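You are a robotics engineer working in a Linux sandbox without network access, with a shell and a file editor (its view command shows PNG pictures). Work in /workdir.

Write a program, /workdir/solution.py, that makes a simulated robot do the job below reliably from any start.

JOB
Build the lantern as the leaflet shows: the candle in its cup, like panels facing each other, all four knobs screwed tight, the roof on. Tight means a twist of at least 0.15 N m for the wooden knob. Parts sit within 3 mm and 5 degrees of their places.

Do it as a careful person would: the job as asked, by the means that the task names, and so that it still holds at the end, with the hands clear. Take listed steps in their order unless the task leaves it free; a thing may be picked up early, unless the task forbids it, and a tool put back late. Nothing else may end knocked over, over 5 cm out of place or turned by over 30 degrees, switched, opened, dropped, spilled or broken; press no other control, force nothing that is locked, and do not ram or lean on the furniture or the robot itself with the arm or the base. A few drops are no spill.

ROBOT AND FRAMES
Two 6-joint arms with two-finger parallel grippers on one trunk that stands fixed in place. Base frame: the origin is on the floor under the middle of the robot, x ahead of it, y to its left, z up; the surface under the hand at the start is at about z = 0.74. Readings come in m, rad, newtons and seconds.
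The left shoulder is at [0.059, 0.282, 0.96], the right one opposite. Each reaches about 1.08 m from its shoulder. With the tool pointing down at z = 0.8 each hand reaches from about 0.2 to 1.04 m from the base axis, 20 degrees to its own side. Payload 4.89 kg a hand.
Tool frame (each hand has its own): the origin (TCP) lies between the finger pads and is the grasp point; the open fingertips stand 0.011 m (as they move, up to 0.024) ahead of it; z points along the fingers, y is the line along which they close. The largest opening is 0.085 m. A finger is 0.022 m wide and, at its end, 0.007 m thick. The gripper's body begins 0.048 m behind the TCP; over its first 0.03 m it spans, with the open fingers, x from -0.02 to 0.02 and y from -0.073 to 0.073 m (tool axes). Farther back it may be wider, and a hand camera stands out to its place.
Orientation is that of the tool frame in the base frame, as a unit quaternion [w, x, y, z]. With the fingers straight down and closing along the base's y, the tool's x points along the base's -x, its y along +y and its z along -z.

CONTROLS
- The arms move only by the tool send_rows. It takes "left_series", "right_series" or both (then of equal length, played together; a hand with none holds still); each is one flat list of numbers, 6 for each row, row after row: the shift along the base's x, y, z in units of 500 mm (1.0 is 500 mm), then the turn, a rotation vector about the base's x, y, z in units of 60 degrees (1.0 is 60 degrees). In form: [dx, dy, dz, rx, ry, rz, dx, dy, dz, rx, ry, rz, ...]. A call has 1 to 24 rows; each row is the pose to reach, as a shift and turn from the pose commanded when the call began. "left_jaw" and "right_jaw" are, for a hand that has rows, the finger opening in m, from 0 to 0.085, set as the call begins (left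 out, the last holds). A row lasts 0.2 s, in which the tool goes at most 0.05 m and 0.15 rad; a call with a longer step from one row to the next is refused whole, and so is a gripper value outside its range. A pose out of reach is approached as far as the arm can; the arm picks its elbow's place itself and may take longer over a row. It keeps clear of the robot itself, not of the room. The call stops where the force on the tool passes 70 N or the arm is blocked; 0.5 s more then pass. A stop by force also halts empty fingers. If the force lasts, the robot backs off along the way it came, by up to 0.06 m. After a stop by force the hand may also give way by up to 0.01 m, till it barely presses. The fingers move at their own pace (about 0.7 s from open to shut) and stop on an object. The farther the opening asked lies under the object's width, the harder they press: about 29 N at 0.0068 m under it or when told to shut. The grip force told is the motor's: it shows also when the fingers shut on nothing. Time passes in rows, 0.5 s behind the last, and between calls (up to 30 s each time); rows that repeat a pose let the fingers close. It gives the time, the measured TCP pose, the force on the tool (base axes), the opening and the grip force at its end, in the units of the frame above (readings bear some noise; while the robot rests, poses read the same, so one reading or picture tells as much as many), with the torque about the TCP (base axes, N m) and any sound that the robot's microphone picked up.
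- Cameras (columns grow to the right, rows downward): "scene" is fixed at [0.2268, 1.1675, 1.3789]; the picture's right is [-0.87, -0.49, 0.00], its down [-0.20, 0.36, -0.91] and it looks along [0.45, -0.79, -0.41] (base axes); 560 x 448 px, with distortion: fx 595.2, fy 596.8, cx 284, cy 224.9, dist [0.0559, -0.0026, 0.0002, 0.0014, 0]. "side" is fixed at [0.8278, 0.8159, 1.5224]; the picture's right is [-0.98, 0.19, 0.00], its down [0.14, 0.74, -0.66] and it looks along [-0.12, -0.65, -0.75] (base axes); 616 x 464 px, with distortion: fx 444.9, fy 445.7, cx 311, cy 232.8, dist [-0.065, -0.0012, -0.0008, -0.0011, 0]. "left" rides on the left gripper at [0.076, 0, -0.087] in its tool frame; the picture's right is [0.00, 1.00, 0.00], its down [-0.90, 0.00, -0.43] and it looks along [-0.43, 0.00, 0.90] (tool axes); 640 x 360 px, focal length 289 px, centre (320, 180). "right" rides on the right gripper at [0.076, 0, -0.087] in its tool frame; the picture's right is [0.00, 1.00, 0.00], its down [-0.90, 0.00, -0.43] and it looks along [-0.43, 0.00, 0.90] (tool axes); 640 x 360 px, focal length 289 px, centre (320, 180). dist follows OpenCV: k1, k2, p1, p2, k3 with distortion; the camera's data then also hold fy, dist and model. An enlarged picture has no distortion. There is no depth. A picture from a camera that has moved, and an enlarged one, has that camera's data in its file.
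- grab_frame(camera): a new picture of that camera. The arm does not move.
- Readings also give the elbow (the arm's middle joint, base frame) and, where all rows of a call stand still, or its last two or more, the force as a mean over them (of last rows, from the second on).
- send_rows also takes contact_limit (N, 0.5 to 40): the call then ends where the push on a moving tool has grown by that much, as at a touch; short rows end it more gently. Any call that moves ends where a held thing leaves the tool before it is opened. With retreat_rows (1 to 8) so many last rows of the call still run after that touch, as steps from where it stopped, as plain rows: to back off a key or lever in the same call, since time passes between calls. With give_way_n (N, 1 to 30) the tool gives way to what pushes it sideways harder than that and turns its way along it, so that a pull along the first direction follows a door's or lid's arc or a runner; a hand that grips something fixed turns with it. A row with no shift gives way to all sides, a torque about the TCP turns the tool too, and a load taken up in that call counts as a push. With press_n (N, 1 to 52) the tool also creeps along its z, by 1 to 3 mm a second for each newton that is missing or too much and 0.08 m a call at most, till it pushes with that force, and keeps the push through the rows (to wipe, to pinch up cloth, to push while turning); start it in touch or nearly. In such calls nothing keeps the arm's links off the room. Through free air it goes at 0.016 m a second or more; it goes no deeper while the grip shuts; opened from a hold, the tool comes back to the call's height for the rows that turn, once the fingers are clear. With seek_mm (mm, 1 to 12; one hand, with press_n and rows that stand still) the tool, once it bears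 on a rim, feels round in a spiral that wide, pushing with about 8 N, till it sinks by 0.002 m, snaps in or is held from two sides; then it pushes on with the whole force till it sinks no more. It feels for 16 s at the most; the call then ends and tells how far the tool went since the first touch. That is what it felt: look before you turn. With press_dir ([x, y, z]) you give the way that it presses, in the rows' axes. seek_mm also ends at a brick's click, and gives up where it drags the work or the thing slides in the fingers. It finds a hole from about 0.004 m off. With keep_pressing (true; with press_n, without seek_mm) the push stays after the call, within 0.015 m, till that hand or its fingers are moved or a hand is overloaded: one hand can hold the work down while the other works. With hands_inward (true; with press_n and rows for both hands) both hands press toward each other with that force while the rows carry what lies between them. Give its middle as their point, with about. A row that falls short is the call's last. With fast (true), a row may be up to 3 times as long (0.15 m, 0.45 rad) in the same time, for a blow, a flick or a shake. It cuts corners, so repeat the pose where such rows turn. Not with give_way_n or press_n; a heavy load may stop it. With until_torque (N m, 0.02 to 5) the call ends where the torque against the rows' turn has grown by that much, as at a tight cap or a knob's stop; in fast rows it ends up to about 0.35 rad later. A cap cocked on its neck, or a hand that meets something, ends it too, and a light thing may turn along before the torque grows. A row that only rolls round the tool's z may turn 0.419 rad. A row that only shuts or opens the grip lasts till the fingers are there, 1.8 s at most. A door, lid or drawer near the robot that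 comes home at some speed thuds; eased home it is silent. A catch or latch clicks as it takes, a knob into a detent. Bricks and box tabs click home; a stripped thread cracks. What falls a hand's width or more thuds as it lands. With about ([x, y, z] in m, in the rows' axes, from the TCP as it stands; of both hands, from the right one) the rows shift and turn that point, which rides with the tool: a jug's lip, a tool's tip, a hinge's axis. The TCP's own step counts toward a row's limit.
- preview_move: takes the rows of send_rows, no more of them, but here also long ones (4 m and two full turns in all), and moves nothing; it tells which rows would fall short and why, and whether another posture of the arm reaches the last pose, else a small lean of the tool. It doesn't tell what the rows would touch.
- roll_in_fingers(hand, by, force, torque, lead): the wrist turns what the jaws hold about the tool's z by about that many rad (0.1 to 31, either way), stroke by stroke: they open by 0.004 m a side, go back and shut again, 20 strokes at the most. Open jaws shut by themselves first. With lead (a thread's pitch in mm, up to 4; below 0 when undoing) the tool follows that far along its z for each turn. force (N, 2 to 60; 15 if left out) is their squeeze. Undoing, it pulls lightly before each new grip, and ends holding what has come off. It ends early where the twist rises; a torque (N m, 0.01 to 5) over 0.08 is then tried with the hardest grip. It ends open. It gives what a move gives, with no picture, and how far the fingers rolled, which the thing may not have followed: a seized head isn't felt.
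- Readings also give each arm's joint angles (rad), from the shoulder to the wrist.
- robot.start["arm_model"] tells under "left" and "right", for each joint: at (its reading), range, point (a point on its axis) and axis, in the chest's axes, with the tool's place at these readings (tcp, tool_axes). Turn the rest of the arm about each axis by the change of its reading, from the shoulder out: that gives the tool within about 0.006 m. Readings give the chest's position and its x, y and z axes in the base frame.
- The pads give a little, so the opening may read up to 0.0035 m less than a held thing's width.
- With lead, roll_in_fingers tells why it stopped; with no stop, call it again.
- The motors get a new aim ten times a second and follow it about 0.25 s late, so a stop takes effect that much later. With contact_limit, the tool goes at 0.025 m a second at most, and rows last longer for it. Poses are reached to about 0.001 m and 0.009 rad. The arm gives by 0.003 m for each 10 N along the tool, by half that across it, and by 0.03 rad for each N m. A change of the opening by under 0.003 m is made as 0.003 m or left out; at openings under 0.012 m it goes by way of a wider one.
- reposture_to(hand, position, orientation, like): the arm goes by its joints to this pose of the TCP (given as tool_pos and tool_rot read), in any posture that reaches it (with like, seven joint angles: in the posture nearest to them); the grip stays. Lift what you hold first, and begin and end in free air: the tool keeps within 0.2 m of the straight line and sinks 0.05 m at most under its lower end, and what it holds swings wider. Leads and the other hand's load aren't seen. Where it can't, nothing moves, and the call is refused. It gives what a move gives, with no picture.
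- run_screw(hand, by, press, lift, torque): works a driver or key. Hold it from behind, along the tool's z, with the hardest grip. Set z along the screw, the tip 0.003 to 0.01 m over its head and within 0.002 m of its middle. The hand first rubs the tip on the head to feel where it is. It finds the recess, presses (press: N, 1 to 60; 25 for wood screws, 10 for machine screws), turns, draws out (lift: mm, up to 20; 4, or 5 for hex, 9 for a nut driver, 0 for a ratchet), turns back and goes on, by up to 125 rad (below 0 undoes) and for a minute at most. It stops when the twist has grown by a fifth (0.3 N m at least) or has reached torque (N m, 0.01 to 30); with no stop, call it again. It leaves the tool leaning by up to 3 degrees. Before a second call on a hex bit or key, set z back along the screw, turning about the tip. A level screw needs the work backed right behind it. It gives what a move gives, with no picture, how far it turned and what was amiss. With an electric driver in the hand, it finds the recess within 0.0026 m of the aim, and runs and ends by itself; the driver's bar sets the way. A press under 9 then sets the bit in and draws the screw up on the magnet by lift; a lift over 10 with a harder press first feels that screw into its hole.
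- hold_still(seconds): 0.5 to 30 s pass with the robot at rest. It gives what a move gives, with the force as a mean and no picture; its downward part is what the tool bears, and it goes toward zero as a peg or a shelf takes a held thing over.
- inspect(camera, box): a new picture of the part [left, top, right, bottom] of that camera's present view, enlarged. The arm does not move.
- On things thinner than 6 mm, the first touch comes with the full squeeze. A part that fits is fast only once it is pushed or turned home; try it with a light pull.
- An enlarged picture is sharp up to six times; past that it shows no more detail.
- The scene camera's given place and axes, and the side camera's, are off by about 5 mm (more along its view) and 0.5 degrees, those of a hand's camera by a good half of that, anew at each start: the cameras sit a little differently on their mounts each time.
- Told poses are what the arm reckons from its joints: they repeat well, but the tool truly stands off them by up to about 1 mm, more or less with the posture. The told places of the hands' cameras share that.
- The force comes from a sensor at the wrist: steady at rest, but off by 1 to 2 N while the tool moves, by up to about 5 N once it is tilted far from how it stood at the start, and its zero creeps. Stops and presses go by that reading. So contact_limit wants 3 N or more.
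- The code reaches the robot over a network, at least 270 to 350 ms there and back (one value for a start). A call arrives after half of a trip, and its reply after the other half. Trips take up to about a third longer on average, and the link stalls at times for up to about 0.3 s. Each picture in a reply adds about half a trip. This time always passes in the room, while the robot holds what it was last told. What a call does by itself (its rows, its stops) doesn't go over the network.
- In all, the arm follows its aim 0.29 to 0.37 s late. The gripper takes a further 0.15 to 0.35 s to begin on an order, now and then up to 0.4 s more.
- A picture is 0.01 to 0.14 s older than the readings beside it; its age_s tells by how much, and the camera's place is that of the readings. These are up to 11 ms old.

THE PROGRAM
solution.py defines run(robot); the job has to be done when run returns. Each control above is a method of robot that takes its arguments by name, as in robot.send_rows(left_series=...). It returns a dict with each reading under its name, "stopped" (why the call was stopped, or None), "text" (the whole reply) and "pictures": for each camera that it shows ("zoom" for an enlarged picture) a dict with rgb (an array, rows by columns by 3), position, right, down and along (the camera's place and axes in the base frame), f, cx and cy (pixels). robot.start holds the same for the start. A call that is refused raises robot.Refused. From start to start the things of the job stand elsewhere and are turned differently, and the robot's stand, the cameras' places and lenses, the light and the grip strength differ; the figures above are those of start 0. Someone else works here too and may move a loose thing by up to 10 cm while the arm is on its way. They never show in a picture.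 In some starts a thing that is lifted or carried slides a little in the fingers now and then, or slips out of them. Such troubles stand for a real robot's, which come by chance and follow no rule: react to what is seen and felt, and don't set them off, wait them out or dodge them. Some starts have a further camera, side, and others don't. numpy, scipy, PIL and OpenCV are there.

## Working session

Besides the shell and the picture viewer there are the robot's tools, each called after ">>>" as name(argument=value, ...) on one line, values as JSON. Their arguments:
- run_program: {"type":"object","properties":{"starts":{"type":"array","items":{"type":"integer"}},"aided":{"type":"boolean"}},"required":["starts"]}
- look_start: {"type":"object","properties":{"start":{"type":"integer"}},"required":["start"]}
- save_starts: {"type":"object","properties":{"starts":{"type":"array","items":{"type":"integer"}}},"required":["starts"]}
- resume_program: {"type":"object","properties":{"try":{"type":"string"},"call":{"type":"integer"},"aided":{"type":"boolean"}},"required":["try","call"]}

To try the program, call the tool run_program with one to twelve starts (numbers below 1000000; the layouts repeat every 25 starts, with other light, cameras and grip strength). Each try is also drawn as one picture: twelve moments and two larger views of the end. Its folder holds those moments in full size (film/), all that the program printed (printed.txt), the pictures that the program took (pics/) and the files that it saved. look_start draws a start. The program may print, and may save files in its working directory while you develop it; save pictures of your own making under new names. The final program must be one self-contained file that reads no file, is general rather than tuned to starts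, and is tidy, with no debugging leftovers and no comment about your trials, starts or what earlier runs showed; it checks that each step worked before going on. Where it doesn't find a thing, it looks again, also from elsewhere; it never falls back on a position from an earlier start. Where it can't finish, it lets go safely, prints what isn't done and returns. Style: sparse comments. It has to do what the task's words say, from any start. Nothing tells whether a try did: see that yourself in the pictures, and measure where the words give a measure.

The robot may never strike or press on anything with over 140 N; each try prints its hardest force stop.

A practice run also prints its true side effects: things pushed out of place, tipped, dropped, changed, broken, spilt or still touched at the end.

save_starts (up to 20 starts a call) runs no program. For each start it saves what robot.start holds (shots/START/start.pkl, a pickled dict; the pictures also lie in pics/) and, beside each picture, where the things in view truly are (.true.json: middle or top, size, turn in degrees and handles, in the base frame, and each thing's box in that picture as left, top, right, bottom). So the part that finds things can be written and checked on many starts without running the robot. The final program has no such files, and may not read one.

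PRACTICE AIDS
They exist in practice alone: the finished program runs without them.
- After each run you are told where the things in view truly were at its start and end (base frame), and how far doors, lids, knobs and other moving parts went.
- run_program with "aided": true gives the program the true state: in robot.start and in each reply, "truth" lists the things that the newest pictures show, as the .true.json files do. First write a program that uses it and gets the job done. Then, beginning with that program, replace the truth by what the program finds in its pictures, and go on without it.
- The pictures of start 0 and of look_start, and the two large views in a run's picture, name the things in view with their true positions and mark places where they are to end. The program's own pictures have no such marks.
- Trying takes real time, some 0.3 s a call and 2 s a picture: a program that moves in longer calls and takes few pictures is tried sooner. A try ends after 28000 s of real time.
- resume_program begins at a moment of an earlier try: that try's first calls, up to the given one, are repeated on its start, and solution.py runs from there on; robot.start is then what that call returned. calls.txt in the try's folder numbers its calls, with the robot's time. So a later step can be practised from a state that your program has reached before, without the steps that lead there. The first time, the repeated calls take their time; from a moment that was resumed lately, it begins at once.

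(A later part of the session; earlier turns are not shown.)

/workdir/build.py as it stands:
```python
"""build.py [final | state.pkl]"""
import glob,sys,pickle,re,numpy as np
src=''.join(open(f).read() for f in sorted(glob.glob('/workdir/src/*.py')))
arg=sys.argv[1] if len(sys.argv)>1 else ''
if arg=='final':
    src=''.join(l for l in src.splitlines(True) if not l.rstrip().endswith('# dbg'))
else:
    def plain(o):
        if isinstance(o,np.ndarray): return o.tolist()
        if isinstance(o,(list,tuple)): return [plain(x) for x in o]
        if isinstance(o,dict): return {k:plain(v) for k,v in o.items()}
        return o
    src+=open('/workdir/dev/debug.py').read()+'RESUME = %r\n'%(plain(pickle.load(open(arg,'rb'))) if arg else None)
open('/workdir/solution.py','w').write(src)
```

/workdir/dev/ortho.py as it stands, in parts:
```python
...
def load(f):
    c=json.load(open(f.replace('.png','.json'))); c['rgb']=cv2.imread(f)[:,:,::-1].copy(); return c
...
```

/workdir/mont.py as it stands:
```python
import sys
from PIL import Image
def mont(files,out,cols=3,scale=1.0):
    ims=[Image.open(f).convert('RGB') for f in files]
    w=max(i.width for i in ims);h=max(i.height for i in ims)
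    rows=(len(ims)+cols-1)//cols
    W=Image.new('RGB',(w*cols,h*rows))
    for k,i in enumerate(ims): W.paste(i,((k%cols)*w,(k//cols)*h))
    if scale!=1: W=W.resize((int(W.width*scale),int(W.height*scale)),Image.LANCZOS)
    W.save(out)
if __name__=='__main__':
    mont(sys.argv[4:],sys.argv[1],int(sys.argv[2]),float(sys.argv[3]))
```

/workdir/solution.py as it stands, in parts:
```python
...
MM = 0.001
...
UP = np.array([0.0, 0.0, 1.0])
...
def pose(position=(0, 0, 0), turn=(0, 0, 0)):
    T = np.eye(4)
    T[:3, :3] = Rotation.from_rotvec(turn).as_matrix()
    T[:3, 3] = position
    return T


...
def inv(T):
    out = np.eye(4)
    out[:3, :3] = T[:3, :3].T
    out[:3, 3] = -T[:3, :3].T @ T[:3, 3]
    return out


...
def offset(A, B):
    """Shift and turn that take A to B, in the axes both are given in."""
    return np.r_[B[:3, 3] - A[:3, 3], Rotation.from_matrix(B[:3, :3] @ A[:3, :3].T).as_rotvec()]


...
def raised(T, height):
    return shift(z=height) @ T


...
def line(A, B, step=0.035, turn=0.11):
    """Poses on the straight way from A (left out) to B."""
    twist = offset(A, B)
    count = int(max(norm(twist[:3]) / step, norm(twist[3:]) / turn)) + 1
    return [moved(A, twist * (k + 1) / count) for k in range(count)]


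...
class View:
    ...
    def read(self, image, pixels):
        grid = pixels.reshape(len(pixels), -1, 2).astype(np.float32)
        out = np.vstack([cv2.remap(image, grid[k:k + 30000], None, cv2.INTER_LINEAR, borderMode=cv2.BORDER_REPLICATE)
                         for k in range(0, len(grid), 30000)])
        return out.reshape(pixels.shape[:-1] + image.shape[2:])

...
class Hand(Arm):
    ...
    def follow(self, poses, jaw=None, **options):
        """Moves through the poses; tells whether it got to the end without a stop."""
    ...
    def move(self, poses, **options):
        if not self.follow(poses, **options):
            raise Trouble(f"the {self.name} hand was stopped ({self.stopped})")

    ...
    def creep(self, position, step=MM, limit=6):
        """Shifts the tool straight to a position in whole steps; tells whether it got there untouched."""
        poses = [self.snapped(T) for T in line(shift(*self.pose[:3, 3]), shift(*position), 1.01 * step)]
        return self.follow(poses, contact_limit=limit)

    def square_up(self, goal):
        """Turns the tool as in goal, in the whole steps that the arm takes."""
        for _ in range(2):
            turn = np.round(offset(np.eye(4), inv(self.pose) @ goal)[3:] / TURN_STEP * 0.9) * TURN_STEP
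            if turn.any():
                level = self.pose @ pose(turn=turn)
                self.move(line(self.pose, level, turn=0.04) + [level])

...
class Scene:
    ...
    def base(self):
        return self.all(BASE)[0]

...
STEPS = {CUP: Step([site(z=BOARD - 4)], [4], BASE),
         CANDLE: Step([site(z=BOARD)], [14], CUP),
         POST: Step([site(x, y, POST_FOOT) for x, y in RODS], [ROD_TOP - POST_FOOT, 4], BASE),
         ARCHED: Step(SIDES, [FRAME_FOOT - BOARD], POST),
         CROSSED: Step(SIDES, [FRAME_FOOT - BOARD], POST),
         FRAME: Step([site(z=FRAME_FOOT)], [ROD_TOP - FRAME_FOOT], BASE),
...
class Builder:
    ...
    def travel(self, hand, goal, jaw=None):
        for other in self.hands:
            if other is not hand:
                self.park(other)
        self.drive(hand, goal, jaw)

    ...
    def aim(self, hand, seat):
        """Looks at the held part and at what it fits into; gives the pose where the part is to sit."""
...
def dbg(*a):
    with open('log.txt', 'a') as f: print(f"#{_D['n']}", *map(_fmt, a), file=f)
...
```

```bash
cd /workdir && cat dev/leaf.py dev/common.py dev/find.py dev/mock.py; ls runs/011_start1 | head -30; ls runs/011_start1/pics | head -50; python3 - <<'E'
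import json,glob
for s in range(25):
    seen={}
    for f in glob.glob(f'shots/{s}/pics/*.true.json'):
        d=json.load(open(f))
        L=d if isinstance(d,list) else d.get('things',d)
        for t in L:
            if 'leaflet' in t.get('name',''): seen=t
    print(s,{k:v for k,v in seen.items() if k!='box'})
E
```

```text
exec(open('dev/common.py').read())
def runviews(run,hi,state):
    M=dict(zip(HANDS,pickle.load(open(f'runs/{run}/{state}','rb'))['mounts']))
    return [View(loadpic(f),M[f.split('_')[-1][:-4]],0.085) for f in sorted(glob.glob(f'runs/{run}/pics/*.png')) if f.split('_')[-1][:-4] in HANDS and 0<int(f.split('/')[-1][:3])<=hi]
def sets():
    yield '0',runviews('007_start0',48,'state0109.pkl')
    M=pickle.load(open('dev/mounts.pkl','rb'))
    for s in (4,6,16,19):
        d,tr=pickle.load(open(f'runs/006_start{s}/data.pkl','rb')); yield s,[View(p,M[s,h],w) for t,h,p,w in d if t=='survey']
if __name__=='__main__':
  ims=[]
  for s,V in sets():
    sv=Survey(V); t0=time.time(); fits=sv.search(LEAFLET,LEAFLET.rests,[],5)
    print(s,round(time.time()-t0,1),[(f.pose[:3,3].round(3).tolist(),round(heading(f.pose)/DEG),round(f.score,2)) for f in fits[:3]])
    if s in('0',): ims+=[draw(v,[(LEAFLET.shape,fits[0].pose)]) for v in V[1:7]]
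  sheet(ims,'m1.png',3,0.6)
import glob,json,pickle,time,sys
def dbg(*a): pass
dbg_draw=dbg_save=dbg
for _f in sorted(glob.glob('/workdir/src/*.py')): exec(compile(open(_f).read(),_f,'exec'))
np.set_printoptions(precision=2,suppress=True,linewidth=170)
def loadpic(f):
    c=json.load(open(f.replace('.png','.json'))); c['rgb']=cv2.imread(f)[:,:,::-1].copy(); return c
def at(x,y,yaw,z=0.74): return pose((x,y,z),(0,0,yaw*DEG))
def draw(v,items,im=None):
    im=v.rgb.copy() if im is None else im
    for sh,T in items:
        P,_=visible_outline(v,sh,T,[])
        for p in v.project(apply(T,P)): cv2.circle(im,tuple(np.round(p*16).astype(int)),10,(255,0,0),-1,cv2.LINE_AA,4)
    return im
def sheet(ims,out,cols=3,scale=1):
    ims=[cv2.resize(i,(640,360)) if i.shape[:2]!=(360,640) else i for i in ims]
    while len(ims)%cols: ims.append(ims[0]*0)
    W=np.vstack([np.hstack(ims[i:i+cols]) for i in range(0,len(ims),cols)])[:,:,::-1]
    cv2.imwrite(out,cv2.resize(W,None,fx=scale,fy=scale,interpolation=cv2.INTER_AREA))
t0=__import__('time').time()
exec(open('/workdir/dev/common.py').read()); print('load',time.time()-t0,[len(k.grasps) for k in (BASE,CUP,POST,ARCHED,FRAME,KNOB,ROOF)])
M=pickle.load(open('dev/mounts.pkl','rb')); ims=[]
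K=[('leaflet',LEAFLET),('lantern base',BASE),('rack',RACK),('top frame',FRAME),('lantern roof',ROOF),('candle cup',CUP),('corner post',POST),('flameless candle',CANDLE),('wooden knob',KNOB)]
for s in map(int,sys.argv[1:]):
    d,tr=pickle.load(open(f'runs/006_start{s}/data.pkl','rb'))
    sv=Survey([View(p,M[s,h],w) for t,h,p,w in d if t=='survey']); print(s,sv.corners)
    others=[]
    for name,k in K:
        t0=time.time(); n=k.count
        fits=sv.search(k,k.rests[:1],others,3+2*n); got=[]
        out=''
        for f in fits:
            if any(norm(f.pose[:3,3]-g.pose[:3,3])<0.02 for g in got): continue
            e=min([norm(f.pose[:2,3]-t['centre'][:2]) for t in tr if t['name']==name]+[0.999])
            out+=f' [{f.score:.2f} q{f.quality:.2f} e{e*1000:.0f}]'; got.append(f)
        for f in got[:n]:
            others.append((k.shape,f.pose))
            if name=='rack': others+=[(ARCHED.shape,f.pose@S) for S in SLOTS]
        print(f'  {name:17s} {time.time()-t0:.1f}s',out)
"""kinematic mock: plans the whole job on the saved layouts"""
exec(open('/workdir/dev/common.py').read()); exec(open('/workdir/dev/debug.py').read()); _D['draw']=False
NAMES={'lantern base':BASE,'top frame':FRAME,'lantern roof':ROOF,'candle cup':CUP,'corner post':POST,'flameless candle':CANDLE,'wooden knob':KNOB,'arched panel':ARCHED,'crossed panel':CROSSED}
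class Robot:
    Refused=KeyError
    def __init__(s,st): s.start=st
def follow(self,poses,jaw=None,**o):
    for T in poses:
        d=offset(self.pose,T); assert norm(d[:3])<0.05 and norm(d[3:])<0.15,d
        assert self.joints(T)[2]>2*DEG,('reach',_fmt(T))
        self.pose=T; _D['rows']=_D.get('rows',0)+1
    if jaw is not None: self.opening=max(jaw,_D['w'] if jaw==0 else 0)
    return True
Hand.follow=follow; Hand.look=lambda s:None
Builder.measure=lambda s,v,t,*a,**k:(_D.update(w=t.kind.width),0)[1]
Builder.measure_grip=lambda *a:None
Builder.aim=lambda s,h,seat:s.scene.base.pose@seat
Builder.check_seat=lambda s,h,t,seat:(setattr(t,'seat',seat),s.scene.put(s.scene.base,s.scene.base.pose))
Builder.survey=lambda s:None
def screw(s,h,target):
    t,h.held=h.held,None; h.move(line(h.pose,raised(h.pose,0.03)))
Builder.screw=screw
def layout(s):
    th={}
    for f in sorted(glob.glob(f'/workdir/shots/{s}/pics/*.true.json')):
        for t in json.load(open(f))['things']: th[(t['name'],tuple(t['centre']))]=t
    b=Builder(Robot(pickle.load(open(f'/workdir/shots/{s}/start.pkl','rb'))))
    for t in th.values(): b.scene.things.append(Thing(NAMES[t['name']],at(*t['centre'][:2],t['yaw'],t['foot_top_z'][0])))
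    P=np.array([t.pose[:3,3] for t in b.scene.all(ARCHED,CROSSED)]); x,y=P[:,0].min()+0.063,P[0,1]
    b.scene.things+=[Thing(RACK,at(x,y,0)),Thing(LEAFLET,at(x+0.31,y-0.2,0))]
    b.scene.corners=np.array([x-0.228,y-0.815]),np.array([x+0.47,y+0.385])
    return b
if __name__=='__main__':
    verbose='-v' in sys.argv
    for s in [int(a) for a in sys.argv[1:] if a!='-v']:
        b=layout(s); KNOB.count=len(b.scene.all(KNOB)); log=[]; _D['rows']=0
        def dbg(*a):
            if a[0] in ('plan','base'):
                log.append(a)
                if verbose: print(*map(_fmt,a),round(time.time()-t0))
        t0=time.time(); res='ok'
        try: b.build()
        except (Trouble,AssertionError) as e:
            res='FAIL '+str(e)
            if verbose: traceback.print_exc()
        pl=[a for a in log if a[0]=='plan']; bs=[a for a in log if a[0]=='base']; B=b.scene.base.pose
        print(s,res,'cpu',round(time.time()-t0),'rows',_D['rows'],'base',_fmt(B),'str %.1f'%b.scene.stretch(b.hands,np.array([[*B[:2,3],heading(B)]]))[0],'pulls',sum(not b[-1] for b in bs),'blk',[b[-1][0] for b in bs if b[-1]],'staged',[a[1] for a in pl if a[5][2,3]<0.865 and a[1] not in('cup','candle','post') or a[5][2,3]<0.775],'maxcost',max([a[-1] for a in pl]+[0]),flush=True)
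calls.txt
film
film.png
log.txt
pics
printed.txt
solution.py
000_left.json
000_left.png
000_right.json
000_right.png
000_scene.json
000_scene.png
000_side.json
000_side.png
004_left.json
004_left.png
005_zoom.json
005_zoom.png
006_zoom.json
006_zoom.png
009_left.json
009_left.png
011_left.json
011_left.png
014_left.json
014_left.png
018_left.json
018_left.png
020_left.json
020_left.png
023_left.json
023_left.png
027_right.json
027_right.png
028_zoom.json
028_zoom.png
029_zoom.json
029_zoom.png
032_right.json
032_right.png
034_right.json
034_right.png
037_right.json
037_right.png
041_right.json
041_right.png
043_right.json
043_right.png
046_right.json
046_right.png
050_left.json
050_left.png
053_left.json
053_left.png
055_left.json
055_left.png
0 {}
1 {}
2 {}
3 {}
4 {}
5 {}
6 {}
7 {}
8 {}
9 {}
10 {}
11 {}
12 {}
13 {}
14 {}
15 {}
16 {}
17 {}
18 {}
19 {}
20 {}
21 {}
22 {}
23 {}
24 {}
```

```bash
cd /workdir && cat runs/011_start1/printed.txt; grep -n "found\|slot" runs/011_start1/log.txt | head -50; cd runs/011_start1/pics; python3 /workdir/mont.py /workdir/m1.png 4 0.6 $(ls *_left.png *_right.png | sort | sed -n 3,16p) 000_scene.png
```

```text
Not found yet: leaflet
Not found yet: leaflet
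Not found yet: leaflet
Giving up: the leaflet cannot be found
Not built in: cup, candle, post, arched panel, crossed panel, top frame, knob, roof
21:#36   found leaflet (1193.4 -244.5 741.7|1.6 t0.0) 0.23
22:#36   found leaflet (1094.5 -484.4 740.0|146.5 t0.0) 0.11
23:#36   found leaflet (1120.9 -484.4 740.0|146.5 t0.0) 0.09
24:#36   found leaflet (913.8 256.4 739.8|-8.7 t0.0) 0.05
25:#36   found leaflet (771.6 -134.9 740.7|-69.2 t0.0) 0.02
26:#36   found base (884.1 -95.1 741.8|19.1 t0.1) 0.54
27:#36   found base (1119.6 -504.0 739.9|7.1 t0.0) 0.2
28:#36   found base (1099.9 -506.8 739.6|7.5 t0.1) 0.19
29:#36   found base (1107.9 -478.8 739.7|6.9 t0.0) 0.09
30:#36   found base (868.5 115.0 739.5|90.0 t0.0) 0.06
31:#36   slot arched panel (812.4 114.7 746.5|90.0 t0.1) 0.61 0.76
32:#36   slot crossed panel (854.5 115.1 746.7|90.1 t0.1) 0.61 0.63
33:#36   slot arched panel (896.7 114.7 746.2|90.0 t0.1) 0.55 0.66
34:#36   slot crossed panel (938.4 115.2 747.5|90.4 t0.0) 0.57 0.65
35:#36   slot crossed panel (828.8 113.0 746.6|89.9 t0.0) 0.24 0.0
36:#36   slot crossed panel (872.0 117.4 746.1|89.8 t0.0) 0.24 0.0
37:#36   slot crossed panel (910.6 118.1 747.1|88.4 t0.0) 0.27 0.12
38:#36   slot crossed panel (953.2 112.3 746.7|89.7 t0.0) 0.15 0.01
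39:#36   slot arched panel (1052.9 -494.5 746.0|98.9 t0.0) 0.22 0.0
40:#36   slot arched panel (1094.8 -485.7 746.4|97.2 t0.0) 0.26 0.0
41:#36   slot crossed panel (1136.1 -478.8 746.3|95.7 t0.0) 0.08 0.0
42:#36   slot crossed panel (1181.7 -476.1 746.5|92.0 t0.0) 0.16 0.0
43:#36   slot arched panel (1056.3 -500.3 743.2|98.8 t0.0) 0.24 0.0
44:#36   slot arched panel (1098.6 -490.6 743.3|97.0 t0.0) 0.27 0.0
45:#36   slot crossed panel (1141.3 -483.7 743.5|97.9 t0.0) 0.07 0.0
46:#36   slot crossed panel (1184.5 -485.6 743.6|97.8 t0.0) 0.12 0.0
47:#36   slot arched panel (1058.8 -532.6 745.9|97.2 t0.0) 0.22 0.0
48:#36   slot arched panel (1099.7 -524.0 746.0|96.3 t0.0) 0.21 0.0
49:#36   slot arched panel (1145.9 -522.3 746.1|97.9 t0.0) 0.06 0.0
50:#36   slot crossed panel (1185.0 -521.5 746.1|95.5 t0.0) 0.15 0.0
51:#36   slot arched panel (1046.9 -492.4 745.3|98.3 t0.0) 0.23 0.0
52:#36   slot arched panel (1089.8 -486.0 745.3|96.9 t0.0) 0.27 0.0
53:#36   slot crossed panel (1131.5 -481.2 745.2|97.8 t0.0) 0.08 0.0
54:#36   slot crossed panel (1175.8 -476.9 745.3|93.7 t0.0) 0.1 0.0
55:#36   slot arched panel (815.7 -626.0 746.0|129.0 t0.0) 0.09 0.03
56:#36   slot arched panel (842.0 -600.4 745.8|127.6 t0.0) 0.13 0.02
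57:#36   slot arched panel (876.2 -576.6 745.8|129.5 t0.0) 0.16 0.01
58:#36   slot arched panel (914.6 -543.7 746.2|129.4 t0.0) 0.05 0.0
59:#36   slot arched panel (1167.2 -309.8 746.4|-176.9 t0.0) 0.14 0.0
60:#36   slot arched panel (1169.7 -270.0 746.5|179.9 t0.0) 0.27 0.03
61:#36   slot arched panel (1174.2 -231.3 746.0|-178.0 t0.0) 0.25 0.0
62:#36   slot arched panel (812.4 114.7 746.5|90.0 t0.1) 0.61 0.76
63:#36   slot crossed panel (854.5 115.1 746.7|90.1 t0.1) 0.61 0.63
64:#36   slot arched panel (896.7 114.7 746.2|90.0 t0.1) 0.55 0.66
65:#36   slot crossed panel (938.4 115.2 747.5|90.4 t0.0) 0.57 0.65
66:#36   slot arched panel (812.4 114.7 746.5|90.0 t0.1) 0.61 0.76
67:#36   slot crossed panel (854.5 115.1 746.7|90.1 t0.1) 0.61 0.63
68:#36   slot arched panel (896.7 114.7 746.2|90.0 t0.1) 0.55 0.66
69:#36   slot crossed panel (938.4 115.2 747.5|90.4 t0.0) 0.57 0.65
70:#36   found top frame (1116.8 -508.8 741.3|7.2 t0.0) 0.65
```

View /workdir/m1.png

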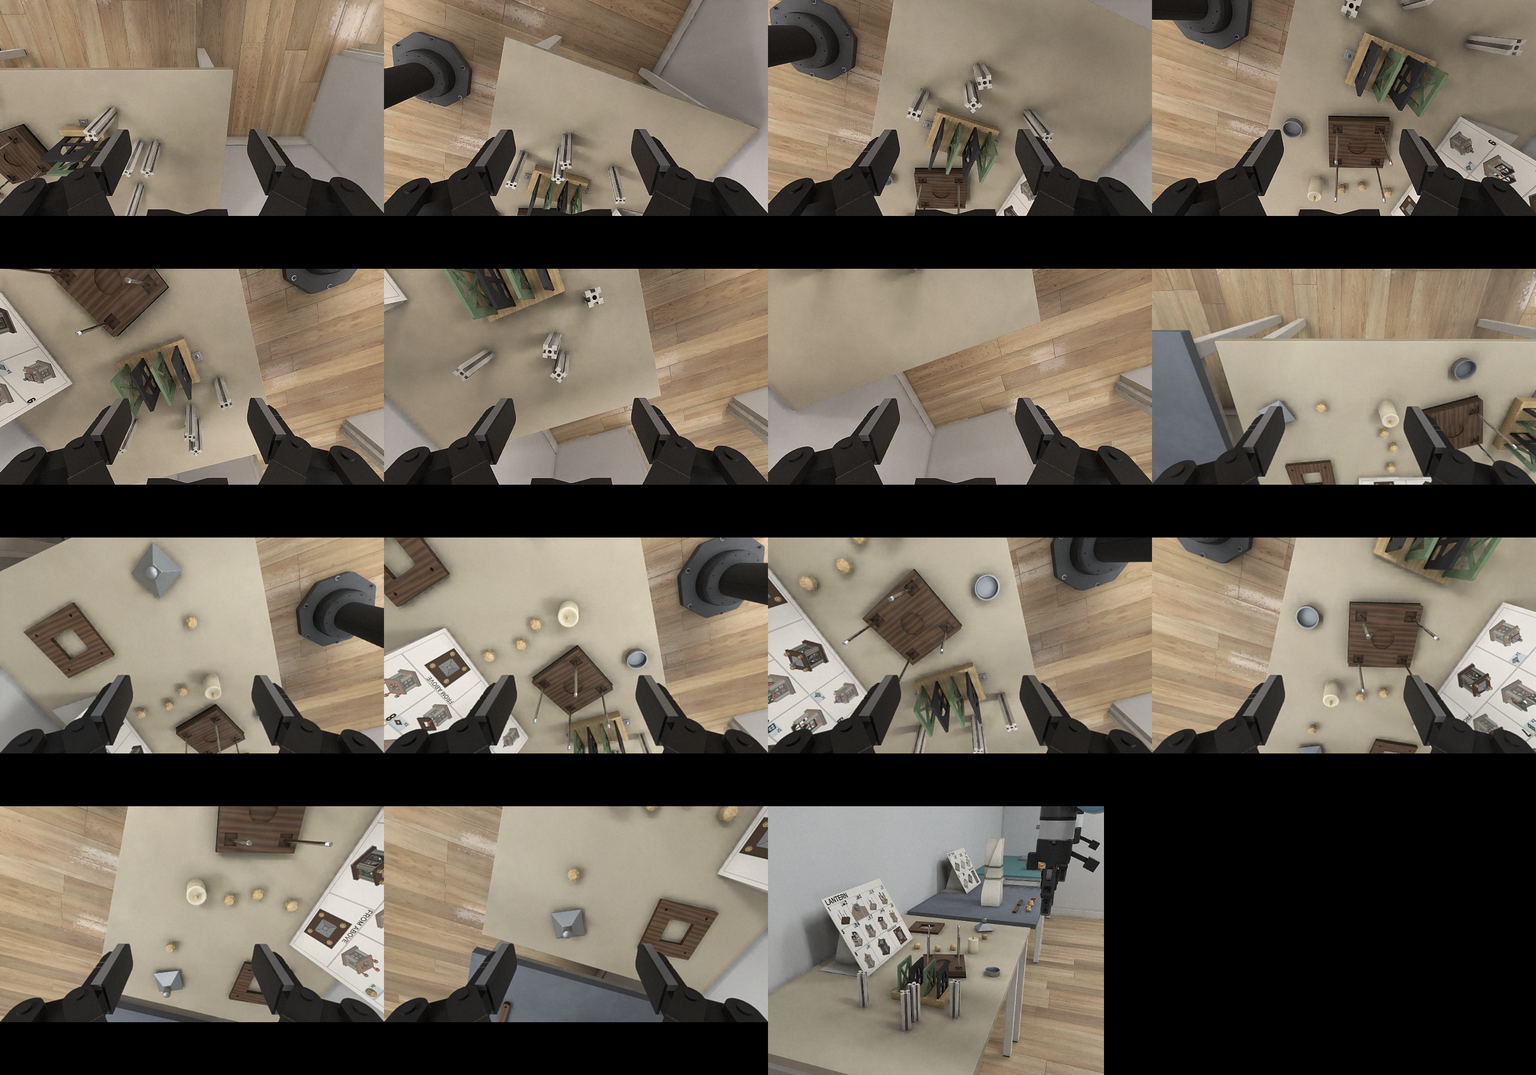

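```bash
cd /workdir && head -c 900 shots/0/pics/000_scene.true.json; echo; grep -n "=====" runs/011_start24/log.txt; awk '/===== arched/,/===== top frame/' runs/011_start24/log.txt | grep -v "rows\|TEXT" | cut -c1-170 | head -150
```

```text
{"time_s": 0.0, "things": [{"name": "lantern base", "centre": [0.887, 0.13, 0.815], "size": [0.16, 0.16, 0.15], "yaw": -97.0, "tilt": 0, "foot_top_z": [0.74, 0.89], "box": [214, 191, 311, 286]}, {"name": "candle cup", "centre": [0.637, 0.151, 0.749], "size": [0.052, 0.052, 0.018], "yaw": 94.0, "tilt": 0, "foot_top_z": [0.74, 0.758], "box": [347, 281, 373, 302]}, {"name": "flameless candle", "centre": [0.747, 0.188, 0.778], "size": [0.042, 0.042, 0.076], "yaw": -22.0, "tilt": 0, "foot_top_z": [0.74, 0.816], "box": [294, 258, 315, 294]}, {"name": "corner post", "centre": [0.761, 0.482, 0.795], "size": [0.024, 0.024, 0.11], "yaw": -102.0, "tilt": 0, "foot_top_z": [0.74, 0.85], "box": [205, 302, 228, 367]}, {"name": "corner post", "centre": [0.785, 0.545, 0.795], "size": [0.024, 0.024, 0.11], "yaw": -81.0, "tilt": 0, "foot_top_z": [0.74, 0.85], "box": [169, 316, 195, 384]}, {"name": "corner 
148:#79 ===== cup cpu 41
173:#96 ===== candle cpu 42
202:#117 ===== post cpu 43
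230:#136 ===== post cpu 44
258:#155 ===== post cpu 45
288:#175 ===== post cpu 46
315:#193 ===== arched panel cpu 47
367:#226 ===== arched panel cpu 48
454:#277 ===== crossed panel cpu 50
485:#298 ===== crossed panel cpu 51
511:#317 ===== top frame cpu 52
538:#337 ===== knob cpu 53
568:#358 ===== knob cpu 54
598:#379 ===== knob cpu 56
615:#391 ===== knob cpu 56
644:#411 ===== knob cpu 58
665:#426 ===== knob cpu 59
694:#446 ===== roof cpu 61
#193 ===== arched panel cpu 47
#193 plan arched panel left (762.6 113.7 855.0|89.8 t0.0) -> (646.2 -122.2 875.4|138.2 t0.1) 0.04
#195   measure arched panel (762.7 114.4 746.5|89.9 t0.0) <0.09 0.76 -0.07|-0.00 -0.01 0.09> q 0.87 c 0.46 n 73
#197   width 0.006
#202   grip arched panel <-0.44 -0.04 -0.57|0.02 -0.28 0.08> q 0.80 0.80 n 75
#202   lantern (681.7 -81.7 741.6|48.4 t0.1) <-0.64 0.23 0.69|0.08 0.11 0.18> q 0.66 n 1383
#202   near <-0.18 0.29 0.02|-0.01 -0.01 0.16> q 0.82 n 93
#204   over <0.26 0.21 108.96|0.20 0.10 0.03>
#205   probe [0. 0. 0.] below rim 0.4
#207   over <0.87 0.08 109.66|0.08 -0.22 0.03>
#208   probe [-1.  0.  0.] below rim 0.4
#210   over <-0.25 -0.97 108.56|-0.27 0.15 0.03>
#211   probe [ 0. -1.  0.] below rim 2.8
#212   lowered <-2.10 -0.04 103.06|0.07 0.39 0.03>
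#217   grip arched panel <-0.02 -0.03 0.01|0.02 -0.04 0.01> q 0.79 0.78 n 75
#217   lantern (681.7 -81.9 741.7|48.4 t0.1) <-0.05 -0.14 0.10|0.00 0.01 0.00> q 0.67 n 1384
#217   near <-0.27 0.07 0.03|0.00 -0.01 0.02> q 0.79 n 90
#219   over <0.66 -0.25 109.12|-0.22 0.08 0.15>
#220   probe [0. 0. 0.] below rim 6.1
#222   lowered <-0.11 -0.13 -0.78|-0.36 0.02 0.15>
#226   lantern (682.1 -82.0 741.7|48.4 t0.1) <0.42 -0.10 0.04|0.01 -0.14 -0.04> q 0.65 n 1511
#226   check arched panel <0.08 0.01 -1.73|0.05 0.07 0.18> q 0.67 0.53 n 43
#226 ===== arched panel cpu 48
#226 plan arched panel left (847.1 114.6 854.2|89.9 t0.0) -> (717.9 -41.7 876.3|138.4 t0.1) 0.05
#228   measure arched panel (846.4 113.9 745.7|89.8 t0.0) <-0.61 -0.71 -0.01|0.00 -0.00 -0.10> q 0.88 c 0.50 n 77
#230   width 0.006
#235   grip arched panel <0.46 0.00 -0.99|-0.02 -0.10 0.05> q 0.76 0.75 n 75
#235   lantern (681.9 -80.9 742.1|48.3 t0.1) <-0.21 1.05 0.38|0.07 0.11 -0.06> q 0.68 n 1314
#235   near <0.04 -0.11 0.07|0.02 -0.01 -0.05> q 0.86 n 91
#237   over <0.40 0.43 108.63|0.03 0.15 0.11>
#238   probe [0. 0. 0.] below rim 1.4
#240   over <0.95 -0.59 108.54|0.28 0.18 0.11>
#241   probe [-1.  0.  0.] below rim 1.3
#243   over <-1.15 -0.70 108.23|0.12 -0.25 0.11>
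#244   probe [ 0. -1.  0.] below rim 1.3
#246   over <0.55 0.50 109.43|0.12 -0.25 0.11>
#247   probe [0. 1. 0.] below rim 1.5
#249   over <-0.25 1.30 109.53|0.12 -0.25 0.11>
#250   probe [1. 0. 0.] below rim 1.7
#252   over <-0.70 -1.95 108.33|-0.01 0.05 0.11>
#253   probe [-1. -1.  0.] below rim 1.4
#255   over <1.40 -0.69 109.03|0.07 0.26 -0.04>
#256   probe [-1.  1.  0.] below rim 1.2
#258   over <-1.65 0.17 108.43|-0.27 0.02 -0.15>
#259   probe [ 1. -1.  0.] below rim 5.2
#260   lowered <-1.00 0.05 91.03|-0.01 0.05 0.00>
#265   grip arched panel <-0.72 -0.08 -0.30|0.05 -0.48 0.04> q 0.77 0.73 n 71
#265   lantern (682.0 -81.2 741.9|48.3 t0.1) <0.11 -0.28 -0.20|-0.01 -0.01 -0.00> q 0.67 n 1306
#265   near <-0.02 -0.09 0.01|-0.00 0.01 -0.05> q 0.84 n 90
#267   over <0.52 -0.48 109.09|-0.15 -0.11 -0.19>
#268   probe [0. 0. 0.] below rim 1.0
#270   over <0.92 -0.88 108.69|-0.15 -0.11 -0.19>
#271   probe [-1.  0.  0.] below rim 6.3
#273   lowered <1.12 -1.06 -0.91|-0.19 -0.22 -0.19>
#277   lantern (681.8 -81.6 742.1|48.3 t0.1) <-0.22 -0.44 0.17|-0.08 0.02 -0.00> q 0.63 n 1423
#277   check arched panel <1.56 -0.89 -0.72|0.04 0.05 -0.09> q 0.74 0.61 n 48
#277 ===== crossed panel cpu 50
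#277 plan crossed panel left (804.6 114.4 855.6|90.0 t0.0) -> (641.5 -45.7 876.6|-131.7 t0.1) 0.07
#279   measure crossed panel (804.8 114.5 746.9|90.0 t0.0) <0.12 0.10 -0.29|0.00 -0.01 0.02> q 0.75 c 0.26 n 76
#281   width 0.006
#287   grip crossed panel <-0.16 -0.03 -0.69|0.02 -0.15 0.14> q 0.91 0.91 n 76
#287   lantern (682.2 -82.8 742.4|48.4 t0.0) <0.43 -1.14 0.33|-0.05 -0.10 0.04> q 0.64 n 1288
#287   near <-0.10 -0.07 0.16|0.01 0.00 -0.15> q 0.90 n 92
#288   over <0.22 -0.19 108.73|0.04 -0.02 -0.28>
#289   probe [0. 0. 0.] below rim 1.5
#291   over <1.02 1.31 108.33|0.04 -0.02 -0.28>
#292   probe [-1.  0.  0.] below rim 5.7
#294   lowered <0.63 0.02 -1.17|-0.01 0.09 -0.28>
#298   lantern (682.3 -82.9 741.7|48.4 t0.1) <0.08 -0.16 -0.69|-0.02 -0.04 0.01> q 0.61 n 1371
#298   check crossed panel <1.19 1.11 -1.45|-0.08 0.08 -0.31> q 0.87 0.70 n 46
#298 ===== crossed panel cpu 51
#298 plan crossed panel left (889.0 114.3 855.0|-90.0 t0.0) -> (722.5 -118.8 876.3|-131.6 t0.1) 0.28
#300   measure crossed panel (888.6 117.2 746.5|89.7 t0.0) <-0.35 2.85 -0.02|-0.00 -0.01 -0.25> q 0.76 c 0.25 n 88
#302   width 0.006
#307   grip crossed panel <4.19 0.02 -1.05|-0.01 0.89 0.14> q 0.80 0.88 n 78
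#307   lantern (682.3 -82.8 742.3|48.4 t0.1) <0.05 0.16 0.52|-0.00 -0.04 0.03> q 0.63 n 1203
#307   near <-0.33 -0.01 -0.05|0.01 0.01 0.14> q 0.92 n 75
#310   over <-0.20 -0.43 109.20|0.26 -0.16 0.26>
#311   probe [0. 0. 0.] below rim 5.2
#313   lowered <0.67 -0.60 -0.69|0.01 -0.14 0.10>
#317   lantern (682.1 -82.9 742.2|48.4 t0.0) <-0.25 -0.11 -0.08|0.02 0.13 -0.02> q 0.62 n 1308
#317   check crossed panel <0.68 0.60 -1.84|-0.08 0.08 0.33> q 0.83 0.70 n 45
#317 ===== top frame cpu 52
```

```bash
cd /workdir && python3 - <<'E'
s=open('build.py').read()
s=s.replace("open('/workdir/solution.py','w')","    for f in sys.argv[2:]: src+=open(f).read()\nopen('/workdir/solution.py','w')")
open('build.py','w').write(s)
E
mkdir -p exp; cat > exp/seek.py <<'E'

def _insert(self, hand, seat):
    scene, thing = self.scene, hand.held
    kind, hover = thing.kind, self.hover(thing.kind)
    rim = STEPS[kind].rims[0] * MM
    for dx, dy in ((0, 0), (2, 0), (0, 2), (-2, -2), (3, 1.5), (0, -3)):
        self.travel(hand, raised(scene.base.pose @ seat @ inv(hand.grip), hover))
        target = self.aim(hand, seat)
        hand.square_up(target @ inv(hand.grip))
        def over(level):
            return (target[:3, 3] + level * UP + hand.pose[:3, :3] @ np.array([dx, dy, 0]) * MM * [1, 1, 0] - hand.pose[:3, :3] @ hand.grip[:3, 3])
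        hand.creep(over(rim + 3 * MM), 6 * MM, 9)
        dbg('  over', dx, dy, offset(target, hand.pose @ hand.grip))
        hand.creep(over(rim - 6 * MM), limit=5)
        dbg('  touch', offset(target, hand.pose @ hand.grip))
        if hand.stopped:
            hand.follow([hand.pose] * 2, press_n=10, seek_mm=4)
            dbg('  seek', offset(target, hand.pose @ hand.grip))
        hand.move(line(hand.pose, raised(hand.pose, target[2, 3] + hover - (hand.pose @ hand.grip)[2, 3]), 0.01))
    raise KeyError
Builder.insert = _insert
E
python3 build.py runs/011_start24/state0226.pkl exp/seek.py
```

```text
(no output)
```

>>> resume_program(try="011_start24", call=226)

```text
start 24: the program ran to its end; ended at 621 s after 57 calls; force stops 0; side effects: ln panel2 is still touched; picture: runs/012_start24/film.png
truly, at the start (base frame, m): lantern base middle [0.928, -0.083, 0.815], turned -103.0 degrees; candle cup middle [0.66, -0.351, 0.749], turned -83.0 degrees; flameless candle middle [0.759, -0.1, 0.778], turned 88.0 degrees; corner post middle [0.668, 0.168, 0.795], turned -76.0 degrees; corner post middle [0.782, 0.29, 0.795], turned -108.0 degrees; corner post middle [0.881, 0.263, 0.795], turned -116.0 degrees; corner post middle [0.916, 0.206, 0.795], turned -74.0 degrees; arched panel middle [0.762, 0.115, 0.799], turned -90.0 degrees; crossed panel middle [0.804, 0.115, 0.799], turned -90.0 degrees; arched panel middle [0.846, 0.115, 0.799], turned -90.0 degrees; crossed panel middle [0.888, 0.115, 0.799], turned -90.0 degrees; top frame middle [0.806, -0.338, 0.746], turned -102.0 degrees; lantern roof middle [0.754, -0.544, 0.771], turned 37.0 degrees; wooden knob middle [1.116, -0.501, 0.753], turned -174.0 degrees; wooden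 knob middle [0.947, -0.329, 0.753], turned 169.0 degrees; wooden knob middle [0.964, -0.255, 0.753], turned 168.0 degrees
truly, at the end (base frame, m): lantern base middle [0.682, -0.082, 0.815], turned -132.0 degrees; candle cup middle [0.683, -0.082, 0.771], turned -79.0 degrees; flameless candle middle [0.682, -0.082, 0.804], turned 168.0 degrees; corner post middle [0.605, -0.086, 0.817], turned -132.0 degrees; corner post middle [0.678, -0.005, 0.817], turned -131.0 degrees; corner post middle [0.687, -0.158, 0.817], turned -131.0 degrees; corner post middle [0.758, -0.077, 0.817], turned -133.0 degrees; arched panel middle [0.645, -0.121, 0.819], turned -41.0 degrees; crossed panel middle [0.804, 0.115, 0.799], turned -90.0 degrees; arched panel middle [0.717, -0.043, 0.955], turned -42.0 degrees; crossed panel middle [0.888, 0.115, 0.799], turned -90.0 degrees; top frame middle [0.806, -0.338, 0.746], turned -102.0 degrees; lantern roof middle [0.754, -0.544, 0.771], turned 37.0 degrees; wooden knob middle [1.116, -0.501, 0.753], turned -174.0 degrees; wooden knob middle [0.947, -0.329, 0.753], turned 169.0 degrees; wooden knob middle [0.964, -0.255, 0.753], turned 168.0 degrees
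KeyError
```

```bash
cd /workdir && grep -v "lantern\|near" runs/012_start24/log.txt | cut -c1-330 | head -90
```

```text
#227 L (645.6 -121.7 922.1|138.7 t0.3) w24.8 F[0.0, 1.0, -0.8] T[-0.13, 0.0, -0.01] rows 1 {'left_jaw': 0.024800000000000003} (645.6 -121.7 922.1|138.7 t0.3)
#228 L (645.6 -121.7 933.7|138.7 t0.3) w24.8 F[-0.1, 0.8, -0.8] T[-0.11, -0.01, -0.01] rows 2 {'contact_limit': 20} (645.6 -121.7 934.3|138.7 t0.3)
#228 ===== arched panel cpu 1
#228 plan arched panel left (847.1 114.6 854.2|89.9 t0.0) -> (717.9 -41.7 876.3|138.4 t0.1) 0.05
#229 L (846.7 115.0 900.8|89.9 t0.2) w22.0 F[-0.4, 1.4, -0.2] T[-0.2, -0.06, 0.01] rows 13 {'left_jaw': 0.022} (847.1 114.6 900.7|89.9 t0.0)
#230   measure arched panel (846.6 114.5 745.8|89.8 t0.0) <-0.40 -0.09 0.10|0.00 -0.00 -0.09> q 0.87 c 0.50 n 77
#231 L (846.3 114.4 854.7|90.0 t0.0) w22.0 F[-0.3, 1.1, -0.2] T[-0.14, -0.05, 0.01] rows 5 {'contact_limit': 6} (846.7 114.5 854.3|89.8 t0.0)
#232 L (846.4 114.5 854.6|89.5 t0.0) w6.0 F[-0.1, 0.9, 0.3] T[-0.12, -0.02, 0.01] rows 1 {'left_jaw': 0.0} (846.3 114.4 854.7|90.0 t0.0)
#232   width 0.006
#233 L (846.6 114.6 880.0|89.5 t0.0) w6.0 F[-0.3, 1.2, -0.5] T[-0.17, -0.05, -0.01] rows 4 {} (846.4 114.5 879.6|89.5 t0.0)
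#234 L (717.9 -41.9 1008.4|138.5 t0.3) w6.0 F[0.1, 1.2, -0.5] T[-0.16, 0.01, 0.01] rows 15 {} (717.9 -41.7 1008.6|138.4 t0.1)
#235 L (718.0 -41.8 1008.3|138.4 t0.3) w6.0 F[0.0, 1.1, -0.8] T[-0.15, 0.0, 0.01] rows 1 {} (717.9 -41.9 1008.4|138.5 t0.3)
#237   grip arched panel <-0.36 -0.07 -1.14|0.03 -0.25 0.04> q 0.75 0.74 n 75
#238 L (718.2 -42.0 1008.1|138.4 t0.7) w6.0 F[0.0, 0.8, -0.7] T[-0.11, 0.0, 0.01] rows 2 {} (718.0 -41.7 1007.8|138.4 t0.3)
#239 L (718.1 -41.9 1008.6|138.4 t0.1) w6.0 F[-0.1, 1.1, -0.8] T[-0.15, -0.01, 0.01] rows 2 {} (718.2 -42.0 1008.1|138.4 t0.2)
#240 L (718.0 -40.5 984.4|138.4 t0.1) w6.0 F[-0.2, 1.0, -0.5] T[-0.13, -0.04, 0.02] rows 4 {'contact_limit': 9} (718.0 -40.5 984.6|138.4 t0.1)
#240   over 0 0 <0.11 -0.02 108.57|-0.28 -0.11 0.13>
#241 L (717.9 -40.7 975.1|138.4 t0.1) w6.0 F[-0.4, 1.0, -0.5] T[-0.14, -0.06, 0.03] rows 9 {'contact_limit': 5} (718.0 -40.5 975.4|138.4 t0.1)
#241   touch <0.01 -0.22 99.27|-0.28 -0.11 0.13>
#242 L (717.9 -40.7 1007.8|138.4 t0.1) w6.0 F[-0.2, 0.9, -1.2] T[-0.13, -0.02, -0.01] rows 4 {} (717.9 -40.7 1007.8|138.4 t0.1)
#243 L (717.9 -40.7 1007.8|138.4 t0.1) w6.0 F[0.0, 0.7, -1.3] T[-0.1, 0.0, 0.0] rows 3 {} (718.1 -41.0 1007.8|138.3 t0.4)
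#244 L (717.9 -40.7 1007.8|138.4 t0.1) w6.0 F[-0.5, 0.9, -1.2] T[-0.12, -0.07, -0.01] rows 1 {} (717.9 -40.7 1007.8|138.4 t0.1)
#246   grip arched panel <-0.15 -0.00 -0.07|0.00 -0.05 0.05> q 0.78 0.73 n 75
#247 L (716.6 -39.2 985.0|138.4 t0.1) w6.0 F[0.2, 0.8, -0.7] T[-0.12, 0.03, 0.02] rows 4 {'contact_limit': 9} (716.5 -39.2 984.5|138.4 t0.1)
#247   over 2 0 <-1.17 1.34 109.13|-0.29 -0.12 0.07>
#248 L (716.7 -39.5 978.2|138.4 t0.0) w6.0 F[-0.5, 0.9, 3.4] T[-0.15, -0.07, 0.03] rows 10 {'contact_limit': 5} (716.6 -39.2 976.0|138.4 t0.1)
#248   touch <-0.87 0.97 102.33|-0.33 -0.23 0.07>
#249 L (716.9 -39.5 1005.7|138.4 t0.1) w6.0 F[-0.3, 0.6, -0.9] T[-0.08, -0.05, -0.01] rows 3 {} (716.7 -39.5 1007.9|138.4 t0.0)
#250 L (717.3 -40.4 1007.4|138.4 t0.6) w6.0 F[-0.2, 1.2, -1.3] T[-0.17, -0.03, -0.01] rows 3 {} (718.0 -41.0 1007.8|138.4 t0.4)
#251 L (717.4 -40.3 1007.5|138.4 t0.6) w6.0 F[-0.3, 1.0, -1.4] T[-0.13, -0.04, -0.01] rows 1 {} (717.3 -40.4 1007.4|138.4 t0.6)
#253   grip arched panel <0.17 0.00 -0.10|0.00 0.05 -0.01> q 0.75 0.70 n 75
#254 L (719.6 -41.3 985.9|138.4 t0.6) w6.0 F[-0.2, 1.0, -0.2] T[-0.14, -0.02, 0.0] rows 4 {'contact_limit': 9} (719.4 -40.7 985.1|138.4 t0.6)
#254   over 0 2 <1.32 0.14 110.19|0.13 0.24 0.08>
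#255 TEXT ["stopped in row 10 (left hand): the force on the tool changed by as much as was asked; the commanded pose now lies on the row's line, as far along as the tool got"]
#255 L (719.7 -39.9 981.1|138.4 t0.5) w6.0 F[-0.5, 0.9, 0.6] T[-0.24, -0.09, -0.01] STOP[stopped in row 10 (left hand): the force on the tool changed by as much as was asked; the commanded pose now lies on the row's line, as far along as the tool got] rows 11 {'contact_limit': 5} (719.4 -39.8 975.9|138.4 t0.6)
#255   touch <1.62 1.46 105.39|0.09 0.13 0.08>
#256 TEXT ['the left tool went since the first touch: [0.0003, -0.0039, -0.0077]']
#256 L (720.5 -44.0 973.2|142.5 t0.3) w6.0 F[0.2, 3.2, 6.1] T[0.01, -0.2, 0.1] rows 2 {'press_n': 10, 'seek_mm': 4} (719.7 -39.9 981.1|138.4 t0.5)
#256   seek <3.64 -3.06 97.49|-0.15 -0.52 4.21>
#257 L (720.0 -44.7 1004.1|142.2 t0.3) w6.0 F[0.0, 0.9, -0.8] T[-0.13, 0.01, -0.01] rows 4 {} (720.5 -44.0 1007.7|142.5 t0.3)
#258 L (718.2 -40.9 1007.9|138.5 t0.2) w6.0 F[-0.3, 0.5, -1.5] T[-0.06, -0.03, 0.0] rows 3 {} (717.9 -41.2 1007.7|138.4 t0.4)
#259 L (718.2 -41.0 1007.8|138.5 t0.2) w6.0 F[-0.3, 0.4, -1.1] T[-0.04, -0.02, 0.0] rows 1 {} (718.2 -40.9 1007.9|138.5 t0.2)
#261   grip arched panel <-19.00 -0.11 2.75|0.05 -8.45 -0.20> q 0.60 0.60 n 27
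#262 L (717.9 -41.1 1007.2|137.9 t7.9) w6.0 F[-0.1, 1.0, -0.7] T[-0.13, -0.01, 0.02] rows 5 {} (718.3 -40.9 1007.2|138.0 t7.7)
#263 L (718.0 -41.2 1007.6|138.1 t8.9) w6.0 F[-0.1, 0.5, -0.6] T[-0.06, -0.01, 0.02] rows 2 {} (717.9 -41.1 1007.2|137.9 t8.9)
#264 L (716.0 -41.6 988.8|138.1 t8.9) w6.0 F[-0.1, 0.4, -0.3] T[-0.05, -0.01, 0.03] rows 4 {'contact_limit': 9} (716.0 -42.0 988.5|138.1 t8.9)
#264   over -2 -2 <-0.15 -1.93 108.95|0.11 0.09 0.03>
#265 L (717.0 -42.3 980.5|138.1 t8.7) w6.0 F[0.9, -0.4, 1.7] T[-0.15, -0.05, 0.03] rows 9 {'contact_limit': 5} (716.4 -42.0 979.6|138.1 t8.9)
#265   touch <1.26 -2.79 100.66|0.02 -0.13 0.03>
#266 L (716.2 -42.6 1010.2|138.1 t8.9) w6.0 F[-0.1, 0.6, -1.2] T[-0.07, -0.01, 0.01] rows 4 {} (717.0 -42.3 1011.8|138.1 t8.7)
#267 L (716.6 -39.7 1012.3|138.1 t8.9) w6.0 F[0.4, 0.8, -1.1] T[-0.1, 0.06, 0.02] rows 3 {} (716.1 -39.4 1011.8|138.2 t8.8)
#268 L (716.6 -39.7 1012.3|138.1 t8.8) w6.0 F[0.0, 0.8, -1.0] T[-0.11, 0.01, 0.01] rows 1 {} (716.6 -39.7 1012.3|138.1 t8.9)
#270   grip arched panel <0.59 0.11 -2.51|-0.05 -0.41 0.00> q 0.69 0.75 n 38
#271 L (716.4 -39.3 1012.4|137.9 t9.5) w6.0 F[0.0, 0.7, -0.6] T[-0.1, 0.02, 0.02] rows 2 {} (716.7 -39.8 1011.8|138.0 t9.4)
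#272 L (716.3 -39.4 1012.3|138.0 t8.9) w6.0 F[0.2, 0.8, -1.3] T[-0.09, 0.05, 0.02] rows 2 {} (716.4 -39.3 1012.4|137.9 t9.0)
#273 L (715.6 -37.3 986.1|138.0 t8.9) w6.0 F[0.1, 1.0, -0.3] T[-0.13, 0.03, 0.04] rows 5 {'contact_limit': 9} (715.4 -37.3 986.3|138.0 t8.9)
#273   over 3 1.5 <-1.00 2.49 108.50|-0.30 -0.08 0.08>
#274 TEXT ["stopped in row 9 (left hand): the force on the tool changed by as much as was asked; the commanded pose now lies on the row's line, as far along as the tool got"]
#274 L (715.5 -37.0 981.6|138.0 t9.1) w6.0 F[0.6, 0.5, 0.5] T[-0.09, 0.03, 0.04] STOP[stopped in row 9 (left hand): the force on the tool changed by as much as was asked; the commanded pose now lies on the row's line, as far along as the tool got] rows 9 {'contact_limit': 5} (715.4 -37.1 978.0|138.0 t8.9)
#274   touch <-1.22 3.07 103.99|-0.15 -0.02 0.07>
#275 TEXT ['the left tool went since the first touch: [-0.0035, 0.0005, -0.0005]']
#275 L (711.5 -36.5 980.9|142.0 t8.2) w6.0 F[6.9, -2.8, 8.3] T[-0.13, -0.3, -0.07] rows 2 {'press_n': 10, 'seek_mm': 4} (715.5 -37.0 981.6|138.0 t9.1)
#275   seek <-2.50 4.00 103.35|-0.00 -1.42 3.92>
#276 L (709.1 -35.4 1004.4|142.0 t9.1) w6.0 F[-0.1, 1.1, -1.3] T[-0.14, 0.0, 0.01] rows 3 {} (711.5 -36.5 1009.6|142.0 t8.2)
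#277 L (716.8 -39.9 1009.5|138.3 t9.2) w6.0 F[-0.4, 1.1, -1.3] T[-0.14, -0.02, 0.02] rows 3 {} (716.8 -40.1 1009.6|138.2 t9.2)
#278 L (716.9 -39.9 1009.6|138.3 t9.2) w6.0 F[0.0, 1.0, -0.8] T[-0.14, 0.02, 0.03] rows 1 {} (716.8 -39.9 1009.5|138.3 t9.2)
#280   grip arched panel <1.97 0.06 -0.79|-0.04 -0.00 0.10> q 0.64 0.71 n 32
#281 L (715.9 -44.4 985.6|138.3 t9.2) w6.0 F[0.0, 1.1, -0.7] T[-0.11, 0.05, 0.04] rows 4 {'contact_limit': 9} (716.0 -44.3 985.4|138.3 t9.2)
#281   over 0 -3 <-2.36 -2.65 109.31|0.00 0.03 0.02>
#282 L (716.4 -43.7 977.0|138.3 t9.2) w6.0 F[-0.2, 0.9, -0.2] T[-0.1, 0.06, 0.03] rows 10 {'contact_limit': 5} (716.2 -43.3 976.6|138.3 t9.2)
#282   touch <-1.86 -1.95 100.71|0.00 0.03 0.02>
#283 L (716.3 -43.4 1008.0|138.3 t9.2) w6.0 F[-0.1, 0.9, -1.1] T[-0.1, 0.01, 0.01] rows 4 {} (716.4 -43.7 1008.3|138.3 t9.2)
#283 Traceback (most recent call last):
  File "solution.py", line 1719, in dbg_run
    b.work()
    ~~~~~~^^
  File "solution.py", line 1645, in work
    self.build()
    ~~~~~~~~~~^^
  File "solution.py", line 1639, in build
    self.build_in(kind)
    ~~~~~~~~~~~~~^^^^^^
  File "solution.py", line 1716, in build_in
    dbg_state(b); dbg('=====', kind.name, 'cpu %.0f' % time.process_time()); inner(kind)
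                                                                             ~~~~~^^^^^^
  File "solution.py", line 1506, in build_in
    self.insert(plan.hand, inv(scene.base.pose) @ plan.target)
    ~~~~~~~~~~~^^^^^^^^^^^^^^^^^^^^^^^^^^^^^^^^^^^^^^^^^^^^^^^
  File "solution.py", line 1742, in _insert
    raise KeyError
```

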